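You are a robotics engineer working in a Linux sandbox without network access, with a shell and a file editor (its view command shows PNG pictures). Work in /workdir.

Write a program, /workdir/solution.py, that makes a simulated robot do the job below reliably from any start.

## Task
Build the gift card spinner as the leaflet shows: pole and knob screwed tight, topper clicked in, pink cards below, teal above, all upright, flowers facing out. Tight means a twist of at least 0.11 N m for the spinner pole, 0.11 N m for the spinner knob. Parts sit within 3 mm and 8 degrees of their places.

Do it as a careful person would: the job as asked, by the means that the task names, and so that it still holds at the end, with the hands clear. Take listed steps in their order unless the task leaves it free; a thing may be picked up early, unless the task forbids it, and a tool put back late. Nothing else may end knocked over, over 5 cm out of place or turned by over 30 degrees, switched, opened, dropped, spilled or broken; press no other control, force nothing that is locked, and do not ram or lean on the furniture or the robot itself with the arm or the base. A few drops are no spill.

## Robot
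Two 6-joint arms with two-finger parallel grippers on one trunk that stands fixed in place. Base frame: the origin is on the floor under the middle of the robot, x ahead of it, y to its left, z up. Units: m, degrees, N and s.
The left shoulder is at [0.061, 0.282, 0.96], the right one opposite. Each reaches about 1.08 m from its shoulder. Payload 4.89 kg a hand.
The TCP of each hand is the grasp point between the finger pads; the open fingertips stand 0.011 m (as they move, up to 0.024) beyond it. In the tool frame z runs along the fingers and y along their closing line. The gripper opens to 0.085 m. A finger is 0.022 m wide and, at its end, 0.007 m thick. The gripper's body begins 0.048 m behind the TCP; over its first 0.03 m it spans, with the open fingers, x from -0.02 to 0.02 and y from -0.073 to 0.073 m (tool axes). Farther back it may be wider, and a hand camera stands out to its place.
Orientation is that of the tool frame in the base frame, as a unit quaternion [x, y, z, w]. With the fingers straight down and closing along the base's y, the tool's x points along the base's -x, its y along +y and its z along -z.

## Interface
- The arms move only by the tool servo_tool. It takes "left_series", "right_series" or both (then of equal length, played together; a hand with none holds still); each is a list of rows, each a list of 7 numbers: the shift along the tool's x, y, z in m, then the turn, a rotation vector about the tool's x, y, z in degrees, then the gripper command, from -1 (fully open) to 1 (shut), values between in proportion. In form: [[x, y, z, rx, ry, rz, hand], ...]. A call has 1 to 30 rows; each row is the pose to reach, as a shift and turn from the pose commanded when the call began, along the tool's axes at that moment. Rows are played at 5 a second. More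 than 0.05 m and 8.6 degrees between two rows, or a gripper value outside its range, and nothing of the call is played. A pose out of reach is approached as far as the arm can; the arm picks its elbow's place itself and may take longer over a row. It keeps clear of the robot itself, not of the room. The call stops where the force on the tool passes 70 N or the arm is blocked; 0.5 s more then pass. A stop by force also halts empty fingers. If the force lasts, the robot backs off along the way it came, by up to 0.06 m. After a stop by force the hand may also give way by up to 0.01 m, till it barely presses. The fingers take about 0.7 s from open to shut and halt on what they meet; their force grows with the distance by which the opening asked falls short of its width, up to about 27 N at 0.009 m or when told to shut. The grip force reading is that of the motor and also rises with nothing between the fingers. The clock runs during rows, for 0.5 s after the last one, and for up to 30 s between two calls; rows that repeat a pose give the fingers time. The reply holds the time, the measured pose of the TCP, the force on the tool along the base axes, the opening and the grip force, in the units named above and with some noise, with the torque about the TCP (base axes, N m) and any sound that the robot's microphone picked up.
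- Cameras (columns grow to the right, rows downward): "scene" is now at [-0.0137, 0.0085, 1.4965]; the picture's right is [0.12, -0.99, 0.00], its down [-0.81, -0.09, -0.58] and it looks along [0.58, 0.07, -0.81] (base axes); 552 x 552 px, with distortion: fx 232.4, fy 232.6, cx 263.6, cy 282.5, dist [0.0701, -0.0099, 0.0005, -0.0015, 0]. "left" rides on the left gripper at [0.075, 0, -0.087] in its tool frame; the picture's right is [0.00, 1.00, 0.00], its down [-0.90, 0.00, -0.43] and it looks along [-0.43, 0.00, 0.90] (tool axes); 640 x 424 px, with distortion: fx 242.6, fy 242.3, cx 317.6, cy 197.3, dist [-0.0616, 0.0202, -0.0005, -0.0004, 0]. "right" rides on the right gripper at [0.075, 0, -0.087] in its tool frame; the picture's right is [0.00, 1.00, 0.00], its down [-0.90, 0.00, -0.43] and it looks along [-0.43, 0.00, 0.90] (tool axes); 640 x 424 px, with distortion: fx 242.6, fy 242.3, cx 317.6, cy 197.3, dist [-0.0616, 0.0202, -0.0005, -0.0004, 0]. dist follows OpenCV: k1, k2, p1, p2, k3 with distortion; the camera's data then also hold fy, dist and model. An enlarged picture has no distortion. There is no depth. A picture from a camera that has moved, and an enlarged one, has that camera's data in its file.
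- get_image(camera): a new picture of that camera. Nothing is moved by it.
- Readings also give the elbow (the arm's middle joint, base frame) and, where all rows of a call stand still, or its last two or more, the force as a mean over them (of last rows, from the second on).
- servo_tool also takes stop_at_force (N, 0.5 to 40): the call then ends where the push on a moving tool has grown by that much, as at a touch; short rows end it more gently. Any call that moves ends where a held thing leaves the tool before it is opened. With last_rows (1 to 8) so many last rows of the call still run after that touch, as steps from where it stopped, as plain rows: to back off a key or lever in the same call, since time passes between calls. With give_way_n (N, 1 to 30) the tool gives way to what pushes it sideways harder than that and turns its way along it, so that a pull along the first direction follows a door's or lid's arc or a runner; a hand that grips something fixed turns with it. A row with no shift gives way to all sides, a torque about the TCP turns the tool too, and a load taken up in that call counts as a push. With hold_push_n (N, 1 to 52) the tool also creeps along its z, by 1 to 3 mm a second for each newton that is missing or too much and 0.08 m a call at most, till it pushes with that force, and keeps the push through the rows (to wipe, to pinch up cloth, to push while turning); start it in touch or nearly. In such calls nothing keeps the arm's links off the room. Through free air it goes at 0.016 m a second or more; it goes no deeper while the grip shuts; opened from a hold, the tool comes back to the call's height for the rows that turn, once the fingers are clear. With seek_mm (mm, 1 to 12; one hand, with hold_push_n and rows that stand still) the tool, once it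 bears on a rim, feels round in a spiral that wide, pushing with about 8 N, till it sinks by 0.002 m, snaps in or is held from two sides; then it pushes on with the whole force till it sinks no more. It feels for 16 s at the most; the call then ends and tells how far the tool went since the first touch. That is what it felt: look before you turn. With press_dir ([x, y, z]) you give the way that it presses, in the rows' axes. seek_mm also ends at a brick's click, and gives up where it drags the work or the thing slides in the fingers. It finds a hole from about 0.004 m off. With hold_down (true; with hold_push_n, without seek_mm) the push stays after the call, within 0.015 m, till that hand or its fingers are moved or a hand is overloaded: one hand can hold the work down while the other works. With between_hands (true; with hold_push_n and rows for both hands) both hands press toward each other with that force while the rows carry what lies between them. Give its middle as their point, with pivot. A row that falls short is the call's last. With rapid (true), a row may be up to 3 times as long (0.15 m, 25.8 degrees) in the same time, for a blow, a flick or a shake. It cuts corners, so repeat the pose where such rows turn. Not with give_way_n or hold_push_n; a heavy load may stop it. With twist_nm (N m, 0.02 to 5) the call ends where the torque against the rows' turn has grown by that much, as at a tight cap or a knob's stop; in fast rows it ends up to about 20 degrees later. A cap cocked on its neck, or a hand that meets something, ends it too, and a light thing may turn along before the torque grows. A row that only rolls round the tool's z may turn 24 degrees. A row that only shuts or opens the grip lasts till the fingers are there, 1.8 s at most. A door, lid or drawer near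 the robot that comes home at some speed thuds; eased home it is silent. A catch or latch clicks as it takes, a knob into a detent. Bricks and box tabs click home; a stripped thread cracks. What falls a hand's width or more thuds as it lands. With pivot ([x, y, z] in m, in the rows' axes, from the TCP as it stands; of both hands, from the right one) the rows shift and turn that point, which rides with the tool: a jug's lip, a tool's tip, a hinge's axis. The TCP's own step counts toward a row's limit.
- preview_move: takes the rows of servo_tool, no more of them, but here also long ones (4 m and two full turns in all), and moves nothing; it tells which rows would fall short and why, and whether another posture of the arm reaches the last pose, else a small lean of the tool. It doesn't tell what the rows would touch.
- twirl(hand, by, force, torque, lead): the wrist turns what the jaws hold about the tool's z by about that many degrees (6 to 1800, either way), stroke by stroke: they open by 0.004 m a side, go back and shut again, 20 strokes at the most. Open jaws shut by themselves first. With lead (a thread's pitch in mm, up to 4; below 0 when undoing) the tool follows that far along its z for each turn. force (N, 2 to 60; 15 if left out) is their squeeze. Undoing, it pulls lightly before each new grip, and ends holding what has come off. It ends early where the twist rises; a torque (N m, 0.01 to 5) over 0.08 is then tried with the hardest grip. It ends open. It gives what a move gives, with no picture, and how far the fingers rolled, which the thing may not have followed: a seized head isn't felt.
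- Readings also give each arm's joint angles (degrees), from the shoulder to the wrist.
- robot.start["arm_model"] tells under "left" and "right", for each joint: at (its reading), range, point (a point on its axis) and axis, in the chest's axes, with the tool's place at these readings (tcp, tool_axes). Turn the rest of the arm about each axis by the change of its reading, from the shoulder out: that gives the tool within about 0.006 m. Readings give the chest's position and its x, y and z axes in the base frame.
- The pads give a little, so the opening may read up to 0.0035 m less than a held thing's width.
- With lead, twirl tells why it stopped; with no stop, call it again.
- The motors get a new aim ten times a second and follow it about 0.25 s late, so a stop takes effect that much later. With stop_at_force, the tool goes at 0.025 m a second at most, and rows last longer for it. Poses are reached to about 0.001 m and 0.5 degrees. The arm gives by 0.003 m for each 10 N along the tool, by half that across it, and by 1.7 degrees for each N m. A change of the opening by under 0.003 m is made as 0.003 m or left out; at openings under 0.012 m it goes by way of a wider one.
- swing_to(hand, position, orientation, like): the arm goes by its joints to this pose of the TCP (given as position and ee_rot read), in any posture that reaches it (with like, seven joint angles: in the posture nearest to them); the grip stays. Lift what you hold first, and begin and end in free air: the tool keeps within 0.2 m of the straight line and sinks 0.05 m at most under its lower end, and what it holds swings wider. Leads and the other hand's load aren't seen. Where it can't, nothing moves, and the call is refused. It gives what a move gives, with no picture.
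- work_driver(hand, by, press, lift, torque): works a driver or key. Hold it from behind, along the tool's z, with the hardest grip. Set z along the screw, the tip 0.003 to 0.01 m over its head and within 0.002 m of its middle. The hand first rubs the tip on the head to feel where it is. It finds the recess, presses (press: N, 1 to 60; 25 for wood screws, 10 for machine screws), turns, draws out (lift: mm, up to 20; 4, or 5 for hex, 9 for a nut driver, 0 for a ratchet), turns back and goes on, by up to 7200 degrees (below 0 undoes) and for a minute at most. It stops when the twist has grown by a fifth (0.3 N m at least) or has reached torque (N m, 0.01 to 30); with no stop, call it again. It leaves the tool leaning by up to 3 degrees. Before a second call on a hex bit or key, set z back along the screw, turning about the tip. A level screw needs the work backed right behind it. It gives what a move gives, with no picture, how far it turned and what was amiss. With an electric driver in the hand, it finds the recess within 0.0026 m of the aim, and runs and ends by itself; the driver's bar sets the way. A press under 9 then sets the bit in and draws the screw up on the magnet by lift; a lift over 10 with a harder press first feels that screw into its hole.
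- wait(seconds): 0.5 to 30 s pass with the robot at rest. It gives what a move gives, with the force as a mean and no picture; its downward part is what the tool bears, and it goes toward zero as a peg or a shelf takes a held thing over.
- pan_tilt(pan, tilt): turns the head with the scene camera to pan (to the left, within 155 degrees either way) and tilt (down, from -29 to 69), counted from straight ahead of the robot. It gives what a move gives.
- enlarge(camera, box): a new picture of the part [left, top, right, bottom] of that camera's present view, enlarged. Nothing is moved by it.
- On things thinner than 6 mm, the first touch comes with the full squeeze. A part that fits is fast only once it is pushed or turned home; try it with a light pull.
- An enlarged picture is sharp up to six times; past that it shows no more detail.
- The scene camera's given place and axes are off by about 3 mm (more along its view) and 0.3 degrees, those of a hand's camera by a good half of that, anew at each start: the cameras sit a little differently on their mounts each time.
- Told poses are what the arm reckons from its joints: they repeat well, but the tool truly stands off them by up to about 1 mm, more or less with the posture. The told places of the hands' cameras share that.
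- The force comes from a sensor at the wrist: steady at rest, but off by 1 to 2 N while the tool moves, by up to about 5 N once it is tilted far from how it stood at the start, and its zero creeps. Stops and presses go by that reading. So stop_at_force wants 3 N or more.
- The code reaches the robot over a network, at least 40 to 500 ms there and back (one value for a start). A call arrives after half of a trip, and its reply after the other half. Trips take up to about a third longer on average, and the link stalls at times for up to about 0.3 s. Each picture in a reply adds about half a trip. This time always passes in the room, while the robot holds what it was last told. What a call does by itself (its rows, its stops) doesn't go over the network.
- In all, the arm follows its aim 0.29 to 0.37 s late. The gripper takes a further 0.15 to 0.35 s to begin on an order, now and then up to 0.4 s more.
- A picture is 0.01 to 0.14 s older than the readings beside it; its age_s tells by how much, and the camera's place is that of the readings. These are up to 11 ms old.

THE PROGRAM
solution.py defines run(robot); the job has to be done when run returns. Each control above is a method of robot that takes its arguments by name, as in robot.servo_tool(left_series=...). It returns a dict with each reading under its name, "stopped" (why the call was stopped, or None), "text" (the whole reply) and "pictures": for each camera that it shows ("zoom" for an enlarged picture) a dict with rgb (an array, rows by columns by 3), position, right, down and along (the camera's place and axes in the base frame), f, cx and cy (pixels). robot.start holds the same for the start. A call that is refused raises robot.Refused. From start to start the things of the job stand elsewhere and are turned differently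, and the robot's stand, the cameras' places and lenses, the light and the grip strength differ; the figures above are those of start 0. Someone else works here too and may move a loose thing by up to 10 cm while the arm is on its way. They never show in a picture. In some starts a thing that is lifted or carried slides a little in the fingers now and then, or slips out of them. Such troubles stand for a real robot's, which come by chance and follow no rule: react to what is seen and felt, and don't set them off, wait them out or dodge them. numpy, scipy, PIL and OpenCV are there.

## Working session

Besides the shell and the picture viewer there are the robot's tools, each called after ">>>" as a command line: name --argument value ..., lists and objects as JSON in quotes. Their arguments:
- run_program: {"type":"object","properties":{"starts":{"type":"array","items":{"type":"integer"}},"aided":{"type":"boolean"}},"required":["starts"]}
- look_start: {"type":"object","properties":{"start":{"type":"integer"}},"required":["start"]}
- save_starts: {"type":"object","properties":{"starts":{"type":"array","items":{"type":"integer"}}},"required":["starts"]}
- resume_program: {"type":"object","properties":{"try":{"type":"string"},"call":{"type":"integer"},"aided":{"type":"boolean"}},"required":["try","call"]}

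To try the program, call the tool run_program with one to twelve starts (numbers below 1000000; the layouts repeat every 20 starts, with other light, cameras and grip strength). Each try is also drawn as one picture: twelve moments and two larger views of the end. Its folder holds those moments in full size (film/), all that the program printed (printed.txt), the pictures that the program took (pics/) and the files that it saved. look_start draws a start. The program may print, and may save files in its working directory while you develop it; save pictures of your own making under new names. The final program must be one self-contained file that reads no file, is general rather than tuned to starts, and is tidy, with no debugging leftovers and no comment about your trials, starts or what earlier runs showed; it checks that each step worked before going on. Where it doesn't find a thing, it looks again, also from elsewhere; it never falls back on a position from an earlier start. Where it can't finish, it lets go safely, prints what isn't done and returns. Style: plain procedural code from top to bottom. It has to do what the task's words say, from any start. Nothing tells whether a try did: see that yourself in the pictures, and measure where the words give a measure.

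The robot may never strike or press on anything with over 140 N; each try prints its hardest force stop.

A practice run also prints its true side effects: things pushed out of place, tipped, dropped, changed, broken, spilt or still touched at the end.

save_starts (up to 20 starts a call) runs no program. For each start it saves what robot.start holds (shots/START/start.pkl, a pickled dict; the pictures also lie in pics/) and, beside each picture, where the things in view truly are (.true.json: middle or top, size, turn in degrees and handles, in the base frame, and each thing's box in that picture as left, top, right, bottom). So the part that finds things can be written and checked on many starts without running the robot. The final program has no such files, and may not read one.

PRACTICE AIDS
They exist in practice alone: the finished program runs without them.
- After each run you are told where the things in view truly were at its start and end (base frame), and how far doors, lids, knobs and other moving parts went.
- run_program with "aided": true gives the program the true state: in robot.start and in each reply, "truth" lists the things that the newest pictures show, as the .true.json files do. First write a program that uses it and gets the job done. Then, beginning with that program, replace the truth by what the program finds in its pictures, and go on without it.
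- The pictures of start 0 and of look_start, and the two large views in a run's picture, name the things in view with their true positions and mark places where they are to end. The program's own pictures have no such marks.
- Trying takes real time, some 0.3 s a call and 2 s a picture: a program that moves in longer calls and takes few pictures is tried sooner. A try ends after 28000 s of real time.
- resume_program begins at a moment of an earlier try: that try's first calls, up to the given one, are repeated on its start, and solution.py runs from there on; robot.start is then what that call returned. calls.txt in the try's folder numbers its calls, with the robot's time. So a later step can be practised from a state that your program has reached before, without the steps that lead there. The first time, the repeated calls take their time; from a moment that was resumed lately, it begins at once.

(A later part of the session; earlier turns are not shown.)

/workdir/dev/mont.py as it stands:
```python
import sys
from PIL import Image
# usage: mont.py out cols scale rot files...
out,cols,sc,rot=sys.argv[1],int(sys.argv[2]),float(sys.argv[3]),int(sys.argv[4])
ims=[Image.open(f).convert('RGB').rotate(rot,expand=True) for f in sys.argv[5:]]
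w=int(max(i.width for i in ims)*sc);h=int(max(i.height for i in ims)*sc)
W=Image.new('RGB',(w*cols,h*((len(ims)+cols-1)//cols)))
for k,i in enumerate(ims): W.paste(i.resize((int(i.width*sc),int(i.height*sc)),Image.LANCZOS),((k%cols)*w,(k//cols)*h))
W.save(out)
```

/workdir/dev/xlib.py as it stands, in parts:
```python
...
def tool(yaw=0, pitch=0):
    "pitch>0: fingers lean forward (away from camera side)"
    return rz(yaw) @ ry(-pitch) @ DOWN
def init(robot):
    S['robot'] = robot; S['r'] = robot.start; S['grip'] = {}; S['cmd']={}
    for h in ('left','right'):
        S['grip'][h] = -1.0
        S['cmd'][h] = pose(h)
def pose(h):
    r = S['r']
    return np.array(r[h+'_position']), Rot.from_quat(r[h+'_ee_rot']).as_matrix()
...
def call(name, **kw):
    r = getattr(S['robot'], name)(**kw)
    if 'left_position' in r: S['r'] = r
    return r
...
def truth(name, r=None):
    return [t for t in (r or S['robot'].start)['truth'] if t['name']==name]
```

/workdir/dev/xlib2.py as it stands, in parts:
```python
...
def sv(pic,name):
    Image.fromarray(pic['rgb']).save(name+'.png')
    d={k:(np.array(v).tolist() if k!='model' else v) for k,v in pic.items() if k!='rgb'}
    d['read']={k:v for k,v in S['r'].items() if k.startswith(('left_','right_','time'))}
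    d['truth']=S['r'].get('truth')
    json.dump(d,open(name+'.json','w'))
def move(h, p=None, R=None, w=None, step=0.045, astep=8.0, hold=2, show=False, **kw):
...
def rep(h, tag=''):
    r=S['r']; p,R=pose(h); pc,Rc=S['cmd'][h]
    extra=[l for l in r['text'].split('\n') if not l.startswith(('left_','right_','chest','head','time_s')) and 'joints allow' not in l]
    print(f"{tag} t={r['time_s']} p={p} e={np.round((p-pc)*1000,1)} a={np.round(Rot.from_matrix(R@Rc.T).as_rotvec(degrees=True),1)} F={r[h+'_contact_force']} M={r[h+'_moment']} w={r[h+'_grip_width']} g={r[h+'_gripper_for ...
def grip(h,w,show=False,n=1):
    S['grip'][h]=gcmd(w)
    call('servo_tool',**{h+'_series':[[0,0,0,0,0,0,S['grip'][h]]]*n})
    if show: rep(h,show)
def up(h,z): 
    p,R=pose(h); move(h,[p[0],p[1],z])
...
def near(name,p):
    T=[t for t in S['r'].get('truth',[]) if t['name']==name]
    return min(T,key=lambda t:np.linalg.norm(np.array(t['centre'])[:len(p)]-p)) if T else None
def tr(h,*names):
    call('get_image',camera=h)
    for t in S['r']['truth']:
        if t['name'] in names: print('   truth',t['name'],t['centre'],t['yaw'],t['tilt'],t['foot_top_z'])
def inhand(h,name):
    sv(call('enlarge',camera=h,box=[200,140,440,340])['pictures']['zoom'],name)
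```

View /workdir/m.png

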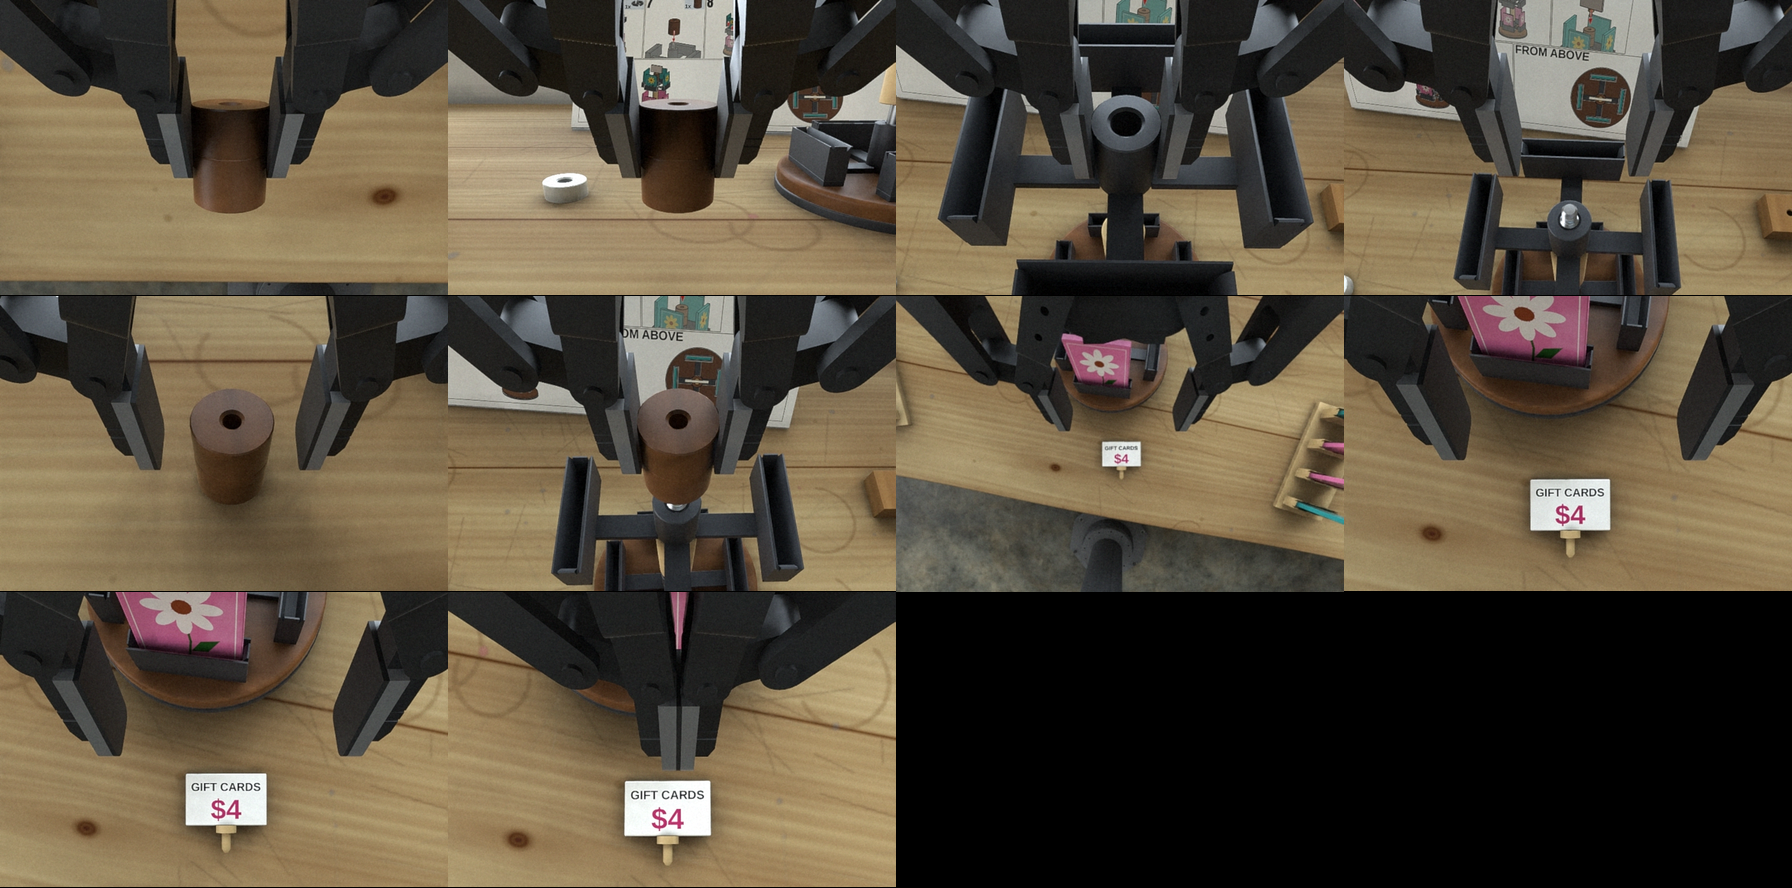

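```bash
cd /workdir
cat > x1.py <<'EOF'
def run(robot):
    init(robot)
    T=robot.start['truth']
    F=np.array(truth('spinner foot')[0]['centre'])
    for h,s in (('left',1),('right',-1)):
        move(h,[0.42,0.5*s,1.08],tool(0))
    for h,s in (('left',1),('right',-1)):
        for k,(p,pitch) in enumerate((([0.62,0.33,1.08],-5),([0.80,0.33,1.08],8),([0.70,0.08,1.08],3))):
            move(h,[p[0],p[1]*s,p[2]],tool(0,pitch))
            sv(call('enlarge',camera=h,box=[106,0,534,284])['pictures']['zoom'],f'sv_{h}{k}')
        move(h,[0.42,0.5*s,1.08],tool(0))
    goal={(0.876,0.076):(0.72,0.04),(0.715,0.02):(0.62,0.02),(0.802,0.099):(0.74,0.04)}.get(tuple(F[:2]))
    if goal is None: return
    h='left'
    move(h,[F[0]-0.05,F[1]+0.02,1.0],tool(0),w=0.04);move(h,[F[0],F[1],0.86],tool(0)); tr(h,'spinner foot')
    move(h,[F[0],F[1],0.80],step=0.01,stop_at_force=5); grip(h,0,'shut'); call('wait',seconds=0.5); rep(h)
    up(h,0.81); call('wait',seconds=0.5); rep(h,'lift'); inhand(h,'foot_in')
    up(h,0.86); move(h,[goal[0],goal[1],0.86],step=0.02); tr(h,'spinner foot'); up(h,0.81)
    move(h,[goal[0],goal[1],0.79],step=0.003,hold=0,stop_at_force=4,show='down'); grip(h,0.085); up(h,0.9); tr(h,'spinner foot')
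    F=np.array(near('spinner foot',goal)['centre'])
    for h,s in (('left',1),('right',-1)):
        move(h,[F[0],F[1],1.0],tool(-30*s))
        for k,(z,yaw) in enumerate(((0.865,-135),(0.865,-45),(0.865,45),(0.865,135),(0.95,90),(0.95,-90))):
            p,R=pose(h); y0=np.degrees(np.arctan2(-R[0,1],R[1,1]))
            if k in(0,5): move(h,None,tool(-30*s+(0 if k else -60)))
            move(h,[F[0],F[1],z],tool(yaw-30*s))
            sv(call('enlarge',camera=h,box=[160,90,480,302])['pictures']['zoom'],f'cal_{h}{k}')
        move(h,[F[0],F[1],1.0],tool(-30*s)); move(h,[0.42,0.5*s,1.08],tool(0))
EOF
cat dev/xlib.py dev/xlib2.py x1.py > solution.py
```

```text
(no output)
```

>>> run_program --starts '[0,8,13]' --aided true

```text
start 0: the program ran to its end; ended at 147 s after 67 calls; force stops 0; side effects: none; picture: runs/009_start0/film.png
truly, at the start (base frame, m): spinner foot middle [0.876, 0.076, 0.777], turned -104.0 degrees; bearing ring middle [0.597, 0.159, 0.746], turned -2.0 degrees; card carousel middle [0.733, 0.273, 0.757], turned -75.0 degrees; gift card pack middle [0.652, 0.414, 0.786], turned -88.0 degrees; gift card pack middle [0.744, 0.418, 0.786], turned -88.0 degrees; gift card pack middle [0.745, -0.321, 0.786], turned -70.0 degrees; gift card pack middle [0.789, -0.305, 0.786], turned -70.0 degrees; card carousel middle [0.726, -0.115, 0.757], turned 60.0 degrees; gift card pack middle [0.698, 0.416, 0.786], turned -88.0 degrees; gift card pack middle [0.79, 0.42, 0.786], turned -88.0 degrees; gift card pack middle [0.702, -0.337, 0.786], turned -70.0 degrees; gift card pack middle [0.832, -0.289, 0.786], turned -70.0 degrees; spinner pole middle [0.844, -0.097, 0.803], turned -129.0 degrees; spinner knob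 middle [0.714, 0.157, 0.754], turned -74.0 degrees; price topper middle [0.974, -0.074, 0.746], turned 99.0 degrees; slotted card holder middle [0.767, -0.313, 0.752], turned -70.0 degrees
truly, at the end (base frame, m): spinner foot middle [0.666, 0.043, 0.777], turned -104.0 degrees; bearing ring middle [0.597, 0.159, 0.746], turned -2.0 degrees; card carousel middle [0.733, 0.273, 0.757], turned -75.0 degrees; gift card pack middle [0.652, 0.414, 0.786], turned -88.0 degrees; gift card pack middle [0.744, 0.418, 0.786], turned -88.0 degrees; gift card pack middle [0.745, -0.321, 0.786], turned -70.0 degrees; gift card pack middle [0.789, -0.305, 0.786], turned -70.0 degrees; card carousel middle [0.726, -0.115, 0.757], turned 60.0 degrees; gift card pack middle [0.698, 0.416, 0.786], turned -88.0 degrees; gift card pack middle [0.79, 0.42, 0.786], turned -88.0 degrees; gift card pack middle [0.702, -0.337, 0.786], turned -70.0 degrees; gift card pack middle [0.832, -0.289, 0.786], turned -70.0 degrees; spinner pole middle [0.844, -0.097, 0.803], turned -129.0 degrees; spinner knob middle [0.714, 0.157, 0.754], turned -74.0 degrees; price topper middle [0.974, -0.074, 0.746], turned 99.0 degrees
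   truth spinner foot [0.876, 0.076, 0.777] -104.0 0 [0.74, 0.815]
shut t=43.4 p=[0.8759 0.0759 0.8007] e=[-0.1 -0.1  0.7] a=[ 0.1 -0.   0. ] F=[-0.8, 1.9, 0.9] M=[0.06, -0.11, 0.02] w=0.0096 g=27.3 
 t=44.7 p=[0.8759 0.0759 0.8007] e=[-0.1 -0.1  0.7] a=[ 0.1 -0.   0. ] F=[-0.9, 2.4, 1.0] M=[0.11, -0.14, 0.0] w=0.0096 g=26.9 
lift t=47.8 p=[0.8759 0.0761 0.8095] e=[ 0.   0.2 -0.5] a=[-0.1  0.  -0. ] F=[-0.5, 0.1, -10.1] M=[-0.02, -0.05, -0.01] w=0.0096 g=26.8 
   truth spinner foot [0.72, 0.04, 0.837] -104.0 0 [0.799, 0.875]
STOP stopped in row 6 (left hand): the force on the tool changed by as much as was asked; the commanded pose now lies on the row's line, as far along as the tool got
down t=57.5 p=[0.7198 0.0395 0.8007] e=[-0.2 -0.5 10.7] a=[0. 0. 0.] F=[-0.6, 0.0, -8.3] M=[-0.06, -0.08, 0.01] w=0.0096 g=26.8 ["stopped in row 6 (left hand): the force on the tool changed by as much as was asked; the commanded pose now lies on the row's line, as far along as the tool got"]
   truth spinner foot [0.72, 0.04, 0.777] -104.0 0 [0.74, 0.815]

start 8: the program ran to its end; ended at 135 s after 67 calls; force stops 0; side effects: none; picture: runs/009_start8/film.png
truly, at the start (base frame, m): spinner foot middle [0.715, 0.02, 0.777], turned -69.0 degrees; bearing ring middle [0.52, 0.047, 0.746], turned 127.0 degrees; card carousel middle [0.574, 0.217, 0.757], turned -176.0 degrees; gift card pack middle [0.567, 0.434, 0.786], turned -118.0 degrees; gift card pack middle [0.648, 0.39, 0.786], turned -118.0 degrees; gift card pack middle [0.684, -0.323, 0.786], turned -109.0 degrees; gift card pack middle [0.728, -0.337, 0.786], turned -109.0 degrees; card carousel middle [0.553, -0.173, 0.757], turned -22.0 degrees; gift card pack middle [0.607, 0.412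, 0.786], turned -118.0 degrees; gift card pack middle [0.688, 0.368, 0.786], turned -118.0 degrees; gift card pack middle [0.641, -0.308, 0.786], turned -109.0 degrees; gift card pack middle [0.772, -0.352, 0.786], turned -109.0 degrees; spinner pole middle [0.787, -0.115, 0.803], turned -86.0 degrees; spinner knob middle [0.847, 0.153, 0.754], turned 15.0 degrees; price topper middle [0.52, -0.367, 0.746], turned 72.0 degrees; slotted card holder middle [0.628, 0.401, 0.752], turned -118.0 degrees
truly, at the end (base frame, m): spinner foot middle [0.621, 0.021, 0.777], turned -74.0 degrees; bearing ring middle [0.52, 0.047, 0.746], turned 127.0 degrees; card carousel middle [0.574, 0.217, 0.757], turned -176.0 degrees; gift card pack middle [0.567, 0.434, 0.786], turned -118.0 degrees; gift card pack middle [0.648, 0.39, 0.786], turned -118.0 degrees; gift card pack middle [0.684, -0.323, 0.786], turned -109.0 degrees; gift card pack middle [0.728, -0.337, 0.786], turned -109.0 degrees; card carousel middle [0.553, -0.173, 0.757], turned -22.0 degrees; gift card pack middle [0.607, 0.412, 0.786], turned -118.0 degrees; gift card pack middle [0.688, 0.368, 0.786], turned -118.0 degrees; gift card pack middle [0.641, -0.308, 0.786], turned -109.0 degrees; gift card pack middle [0.772, -0.352, 0.786], turned -109.0 degrees; spinner pole middle [0.787, -0.115, 0.803], turned -86.0 degrees; spinner knob middle [0.847, 0.153, 0.754], turned 15.0 degrees; price topper middle [0.52, -0.367, 0.746], turned 72.0 degrees; slotted card holder middle [0.628, 0.401, 0.752], turned -118.0 degrees
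   truth spinner foot [0.715, 0.02, 0.777] -69.0 0 [0.74, 0.815]
shut t=40.5 p=[0.7152 0.0201 0.8002] e=[0.2 0.1 0.2] a=[0. 0. 0.] F=[-0.2, -1.6, 0.6] M=[0.0, -0.04, 0.0] w=0.01 g=25.8 
 t=41.7 p=[0.7152 0.0201 0.8002] e=[0.2 0.1 0.2] a=[0. 0. 0.] F=[-0.2, -1.4, 1.0] M=[0.01, 0.0, 0.02] w=0.01 g=26.2 
lift t=44.3 p=[0.7154 0.0205 0.8096] e=[ 0.2  0.4 -0.4] a=[-0.   0.1 -0. ] F=[-0.3, -0.3, -9.2] M=[0.06, -0.05, -0.01] w=0.01 g=25.8 
   truth spinner foot [0.62, 0.021, 0.837] -69.0 0 [0.799, 0.875]
STOP stopped in row 6 (left hand): the force on the tool changed by as much as was asked; the commanded pose now lies on the row's line, as far along as the tool got
down t=52.4 p=[0.6206 0.0208 0.8007] e=[ 0.6  0.8 10.7] a=[-0.1 -0.1  0. ] F=[1.3, -0.3, -8.2] M=[-0.01, 0.11, 0.03] w=0.0096 g=25.9 ["stopped in row 6 (left hand): the force on the tool changed by as much as was asked; the commanded pose now lies on the row's line, as far along as the tool got"]
   truth spinner foot [0.621, 0.021, 0.777] -74.0 0 [0.74, 0.815]

start 13: the program ran to its end; ended at 133 s after 67 calls; force stops 0; side effects: none; picture: runs/009_start13/film.png
truly, at the start (base frame, m): spinner foot middle [0.802, 0.099, 0.777], turned 172.0 degrees; bearing ring middle [0.626, 0.079, 0.746], turned -81.0 degrees; card carousel middle [0.566, 0.193, 0.757], turned 159.0 degrees; gift card pack middle [0.674, 0.365, 0.786], turned -61.0 degrees; gift card pack middle [0.755, 0.409, 0.786], turned -61.0 degrees; gift card pack middle [0.673, -0.259, 0.786], turned -91.0 degrees; gift card pack middle [0.719, -0.259, 0.786], turned -91.0 degrees; card carousel middle [0.669, -0.113, 0.757], turned -25.0 degrees; gift card pack middle [0.714, 0.387, 0.786], turned -61.0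 degrees; gift card pack middle [0.795, 0.432, 0.786], turned -61.0 degrees; gift card pack middle [0.627, -0.258, 0.786], turned -91.0 degrees; gift card pack middle [0.765, -0.26, 0.786], turned -91.0 degrees; spinner pole middle [0.883, -0.026, 0.803], turned -68.0 degrees; spinner knob middle [0.873, 0.409, 0.754], turned 161.0 degrees; price topper middle [0.678, -0.39, 0.746], turned 62.0 degrees; slotted card holder middle [0.696, -0.259, 0.752], turned -91.0 degrees
truly, at the end (base frame, m): spinner foot middle [0.74, 0.04, 0.777], turned 172.0 degrees; bearing ring middle [0.626, 0.079, 0.746], turned -81.0 degrees; card carousel middle [0.566, 0.193, 0.757], turned 159.0 degrees; gift card pack middle [0.674, 0.365, 0.786], turned -61.0 degrees; gift card pack middle [0.755, 0.409, 0.786], turned -61.0 degrees; gift card pack middle [0.673, -0.259, 0.786], turned -91.0 degrees; gift card pack middle [0.719, -0.259, 0.786], turned -91.0 degrees; card carousel middle [0.669, -0.113, 0.757], turned -25.0 degrees; gift card pack middle [0.714, 0.387, 0.786], turned -61.0 degrees; gift card pack middle [0.795, 0.432, 0.786], turned -61.0 degrees; gift card pack middle [0.627, -0.258, 0.786], turned -91.0 degrees; gift card pack middle [0.765, -0.26, 0.786], turned -91.0 degrees; spinner pole middle [0.883, -0.026, 0.803], turned -68.0 degrees; spinner knob middle [0.873, 0.409, 0.754], turned 161.0 degrees; price topper middle [0.678, -0.39, 0.746], turned 62.0 degrees
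   truth spinner foot [0.802, 0.099, 0.777] 172.0 0 [0.74, 0.815]
shut t=39.5 p=[0.8026 0.0994 0.8006] e=[0.6 0.4 0.6] a=[0. 0. 0.] F=[0.1, -0.5, 0.7] M=[-0.06, 0.09, 0.02] w=0.0099 g=30.6 
 t=40.6 p=[0.8026 0.0994 0.8006] e=[0.6 0.4 0.6] a=[0. 0. 0.] F=[0.5, -1.0, 0.4] M=[0.04, 0.03, 0.01] w=0.0099 g=30.7 
lift t=43.1 p=[0.8024 0.0995 0.8094] e=[-0.2  0.1 -0.6] a=[0. 0. 0.] F=[0.0, 0.2, -9.2] M=[-0.02, 0.0, -0.01] w=0.0099 g=30.9 
   truth spinner foot [0.739, 0.04, 0.836] 172.0 0 [0.799, 0.874]
STOP stopped in row 6 (left hand): the force on the tool changed by as much as was asked; the commanded pose now lies on the row's line, as far along as the tool got
down t=50.9 p=[0.7403 0.0405 0.8005] e=[ 0.3  0.5 10.5] a=[0. 0. 0.] F=[0.5, -0.4, -7.6] M=[0.03, 0.05, 0.04] w=0.0099 g=31.1 ["stopped in row 6 (left hand): the force on the tool changed by as much as was asked; the commanded pose now lies on the row's line, as far along as the tool got"]
   truth spinner foot [0.74, 0.04, 0.777] 172.0 0 [0.74, 0.815]
```

```bash
cd /workdir; ls runs; python3 dev/mont.py m.png 3 0.9 180 runs/009_start0/sv_{left,right}{0,1,2}.png runs/009_start0/{cal_left0,cal_left4,foot_in}.png
```

```text
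002_start0
003_start0
004_start0
005_start19
006_start19
007_start19
008_start19
009_start0
009_start13
009_start8
```

View /workdir/m.png

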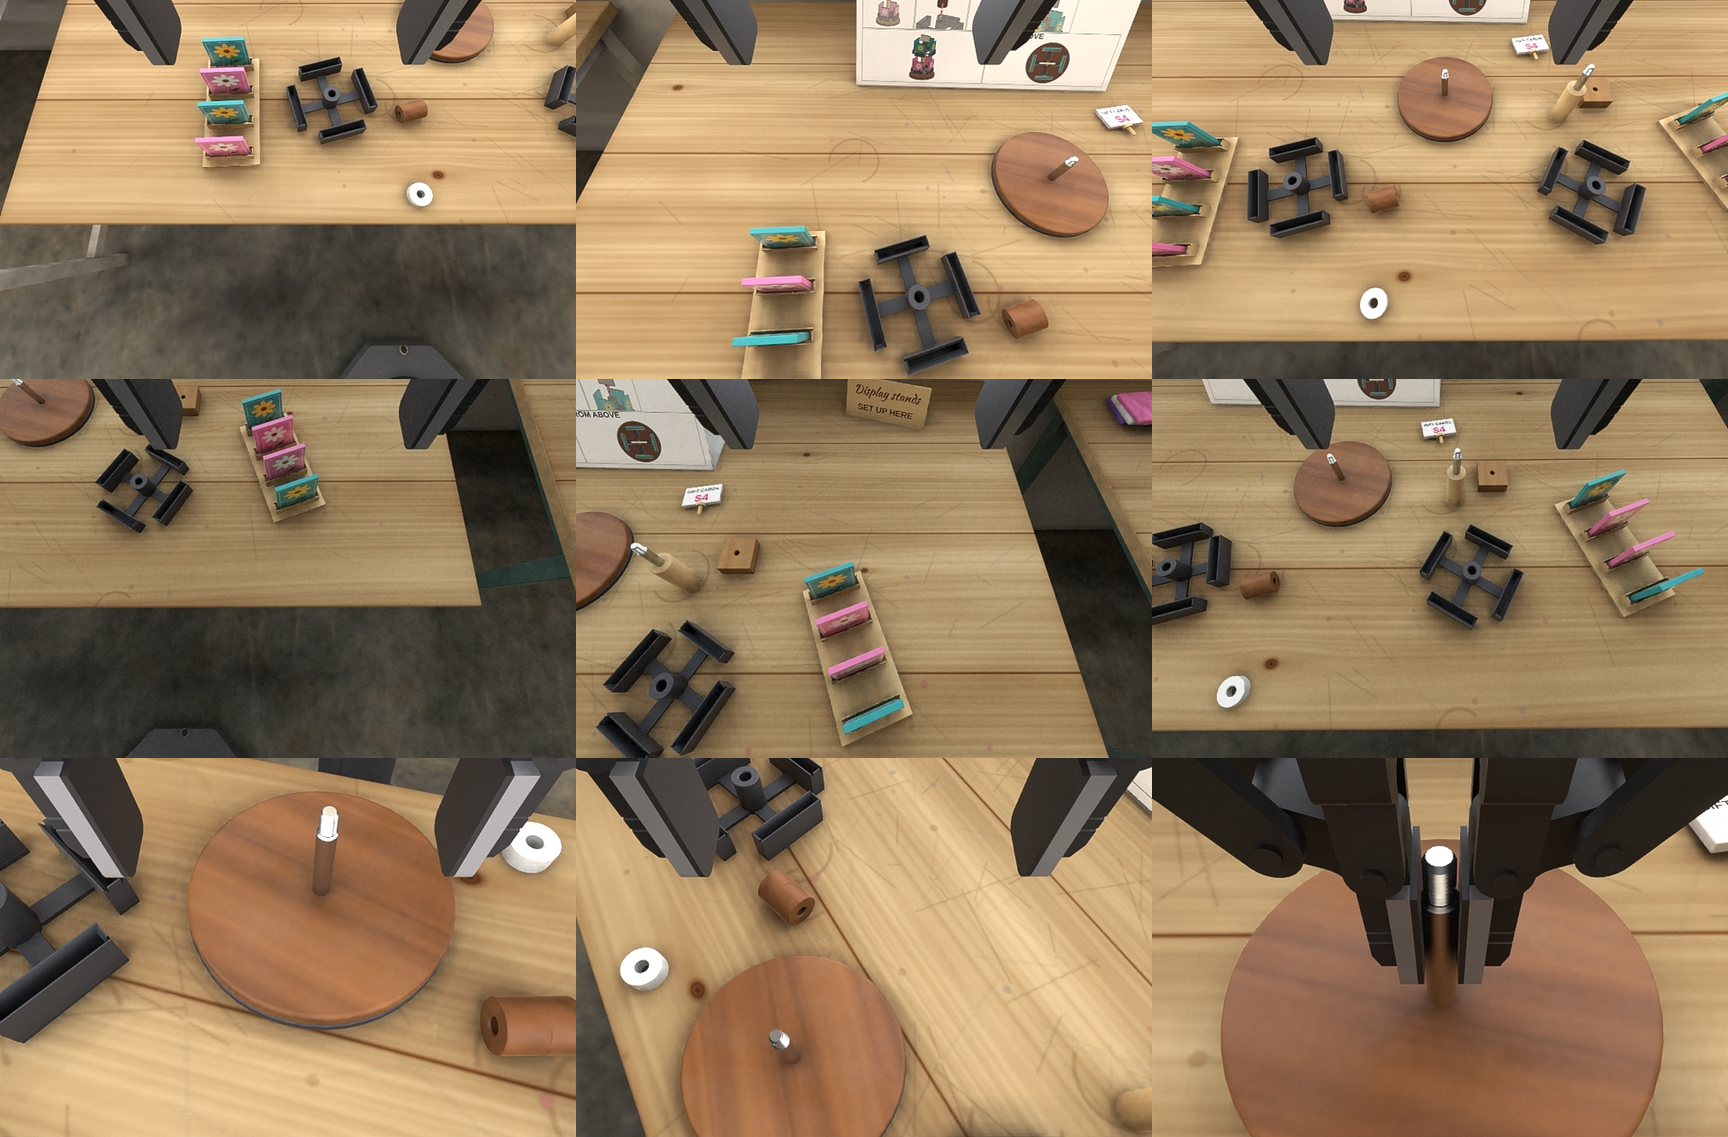

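```bash
cd /workdir
cat > x1.py <<'EOF'
def run(robot):
    init(robot)
    for h,s in (('left',1),('right',-1)):
        move(h,[0.42,0.5*s,1.08],tool(0))
    for h,s in (('left',1),('right',-1)):
        for k,(p,pitch) in enumerate((([0.58,0.36,1.08],5),([0.78,0.30,1.08],5),([0.66,0.06,1.08],0))):
            move(h,[p[0],p[1]*s,p[2]],tool(0,pitch))
            sv(call('enlarge',camera=h,box=[106,0,534,284])['pictures']['zoom'],f'sv_{h}{k}')
        move(h,[0.42,0.5*s,1.08],tool(0))
EOF
cat dev/xlib.py dev/xlib2.py x1.py > solution.py
```

```text
(no output)
```

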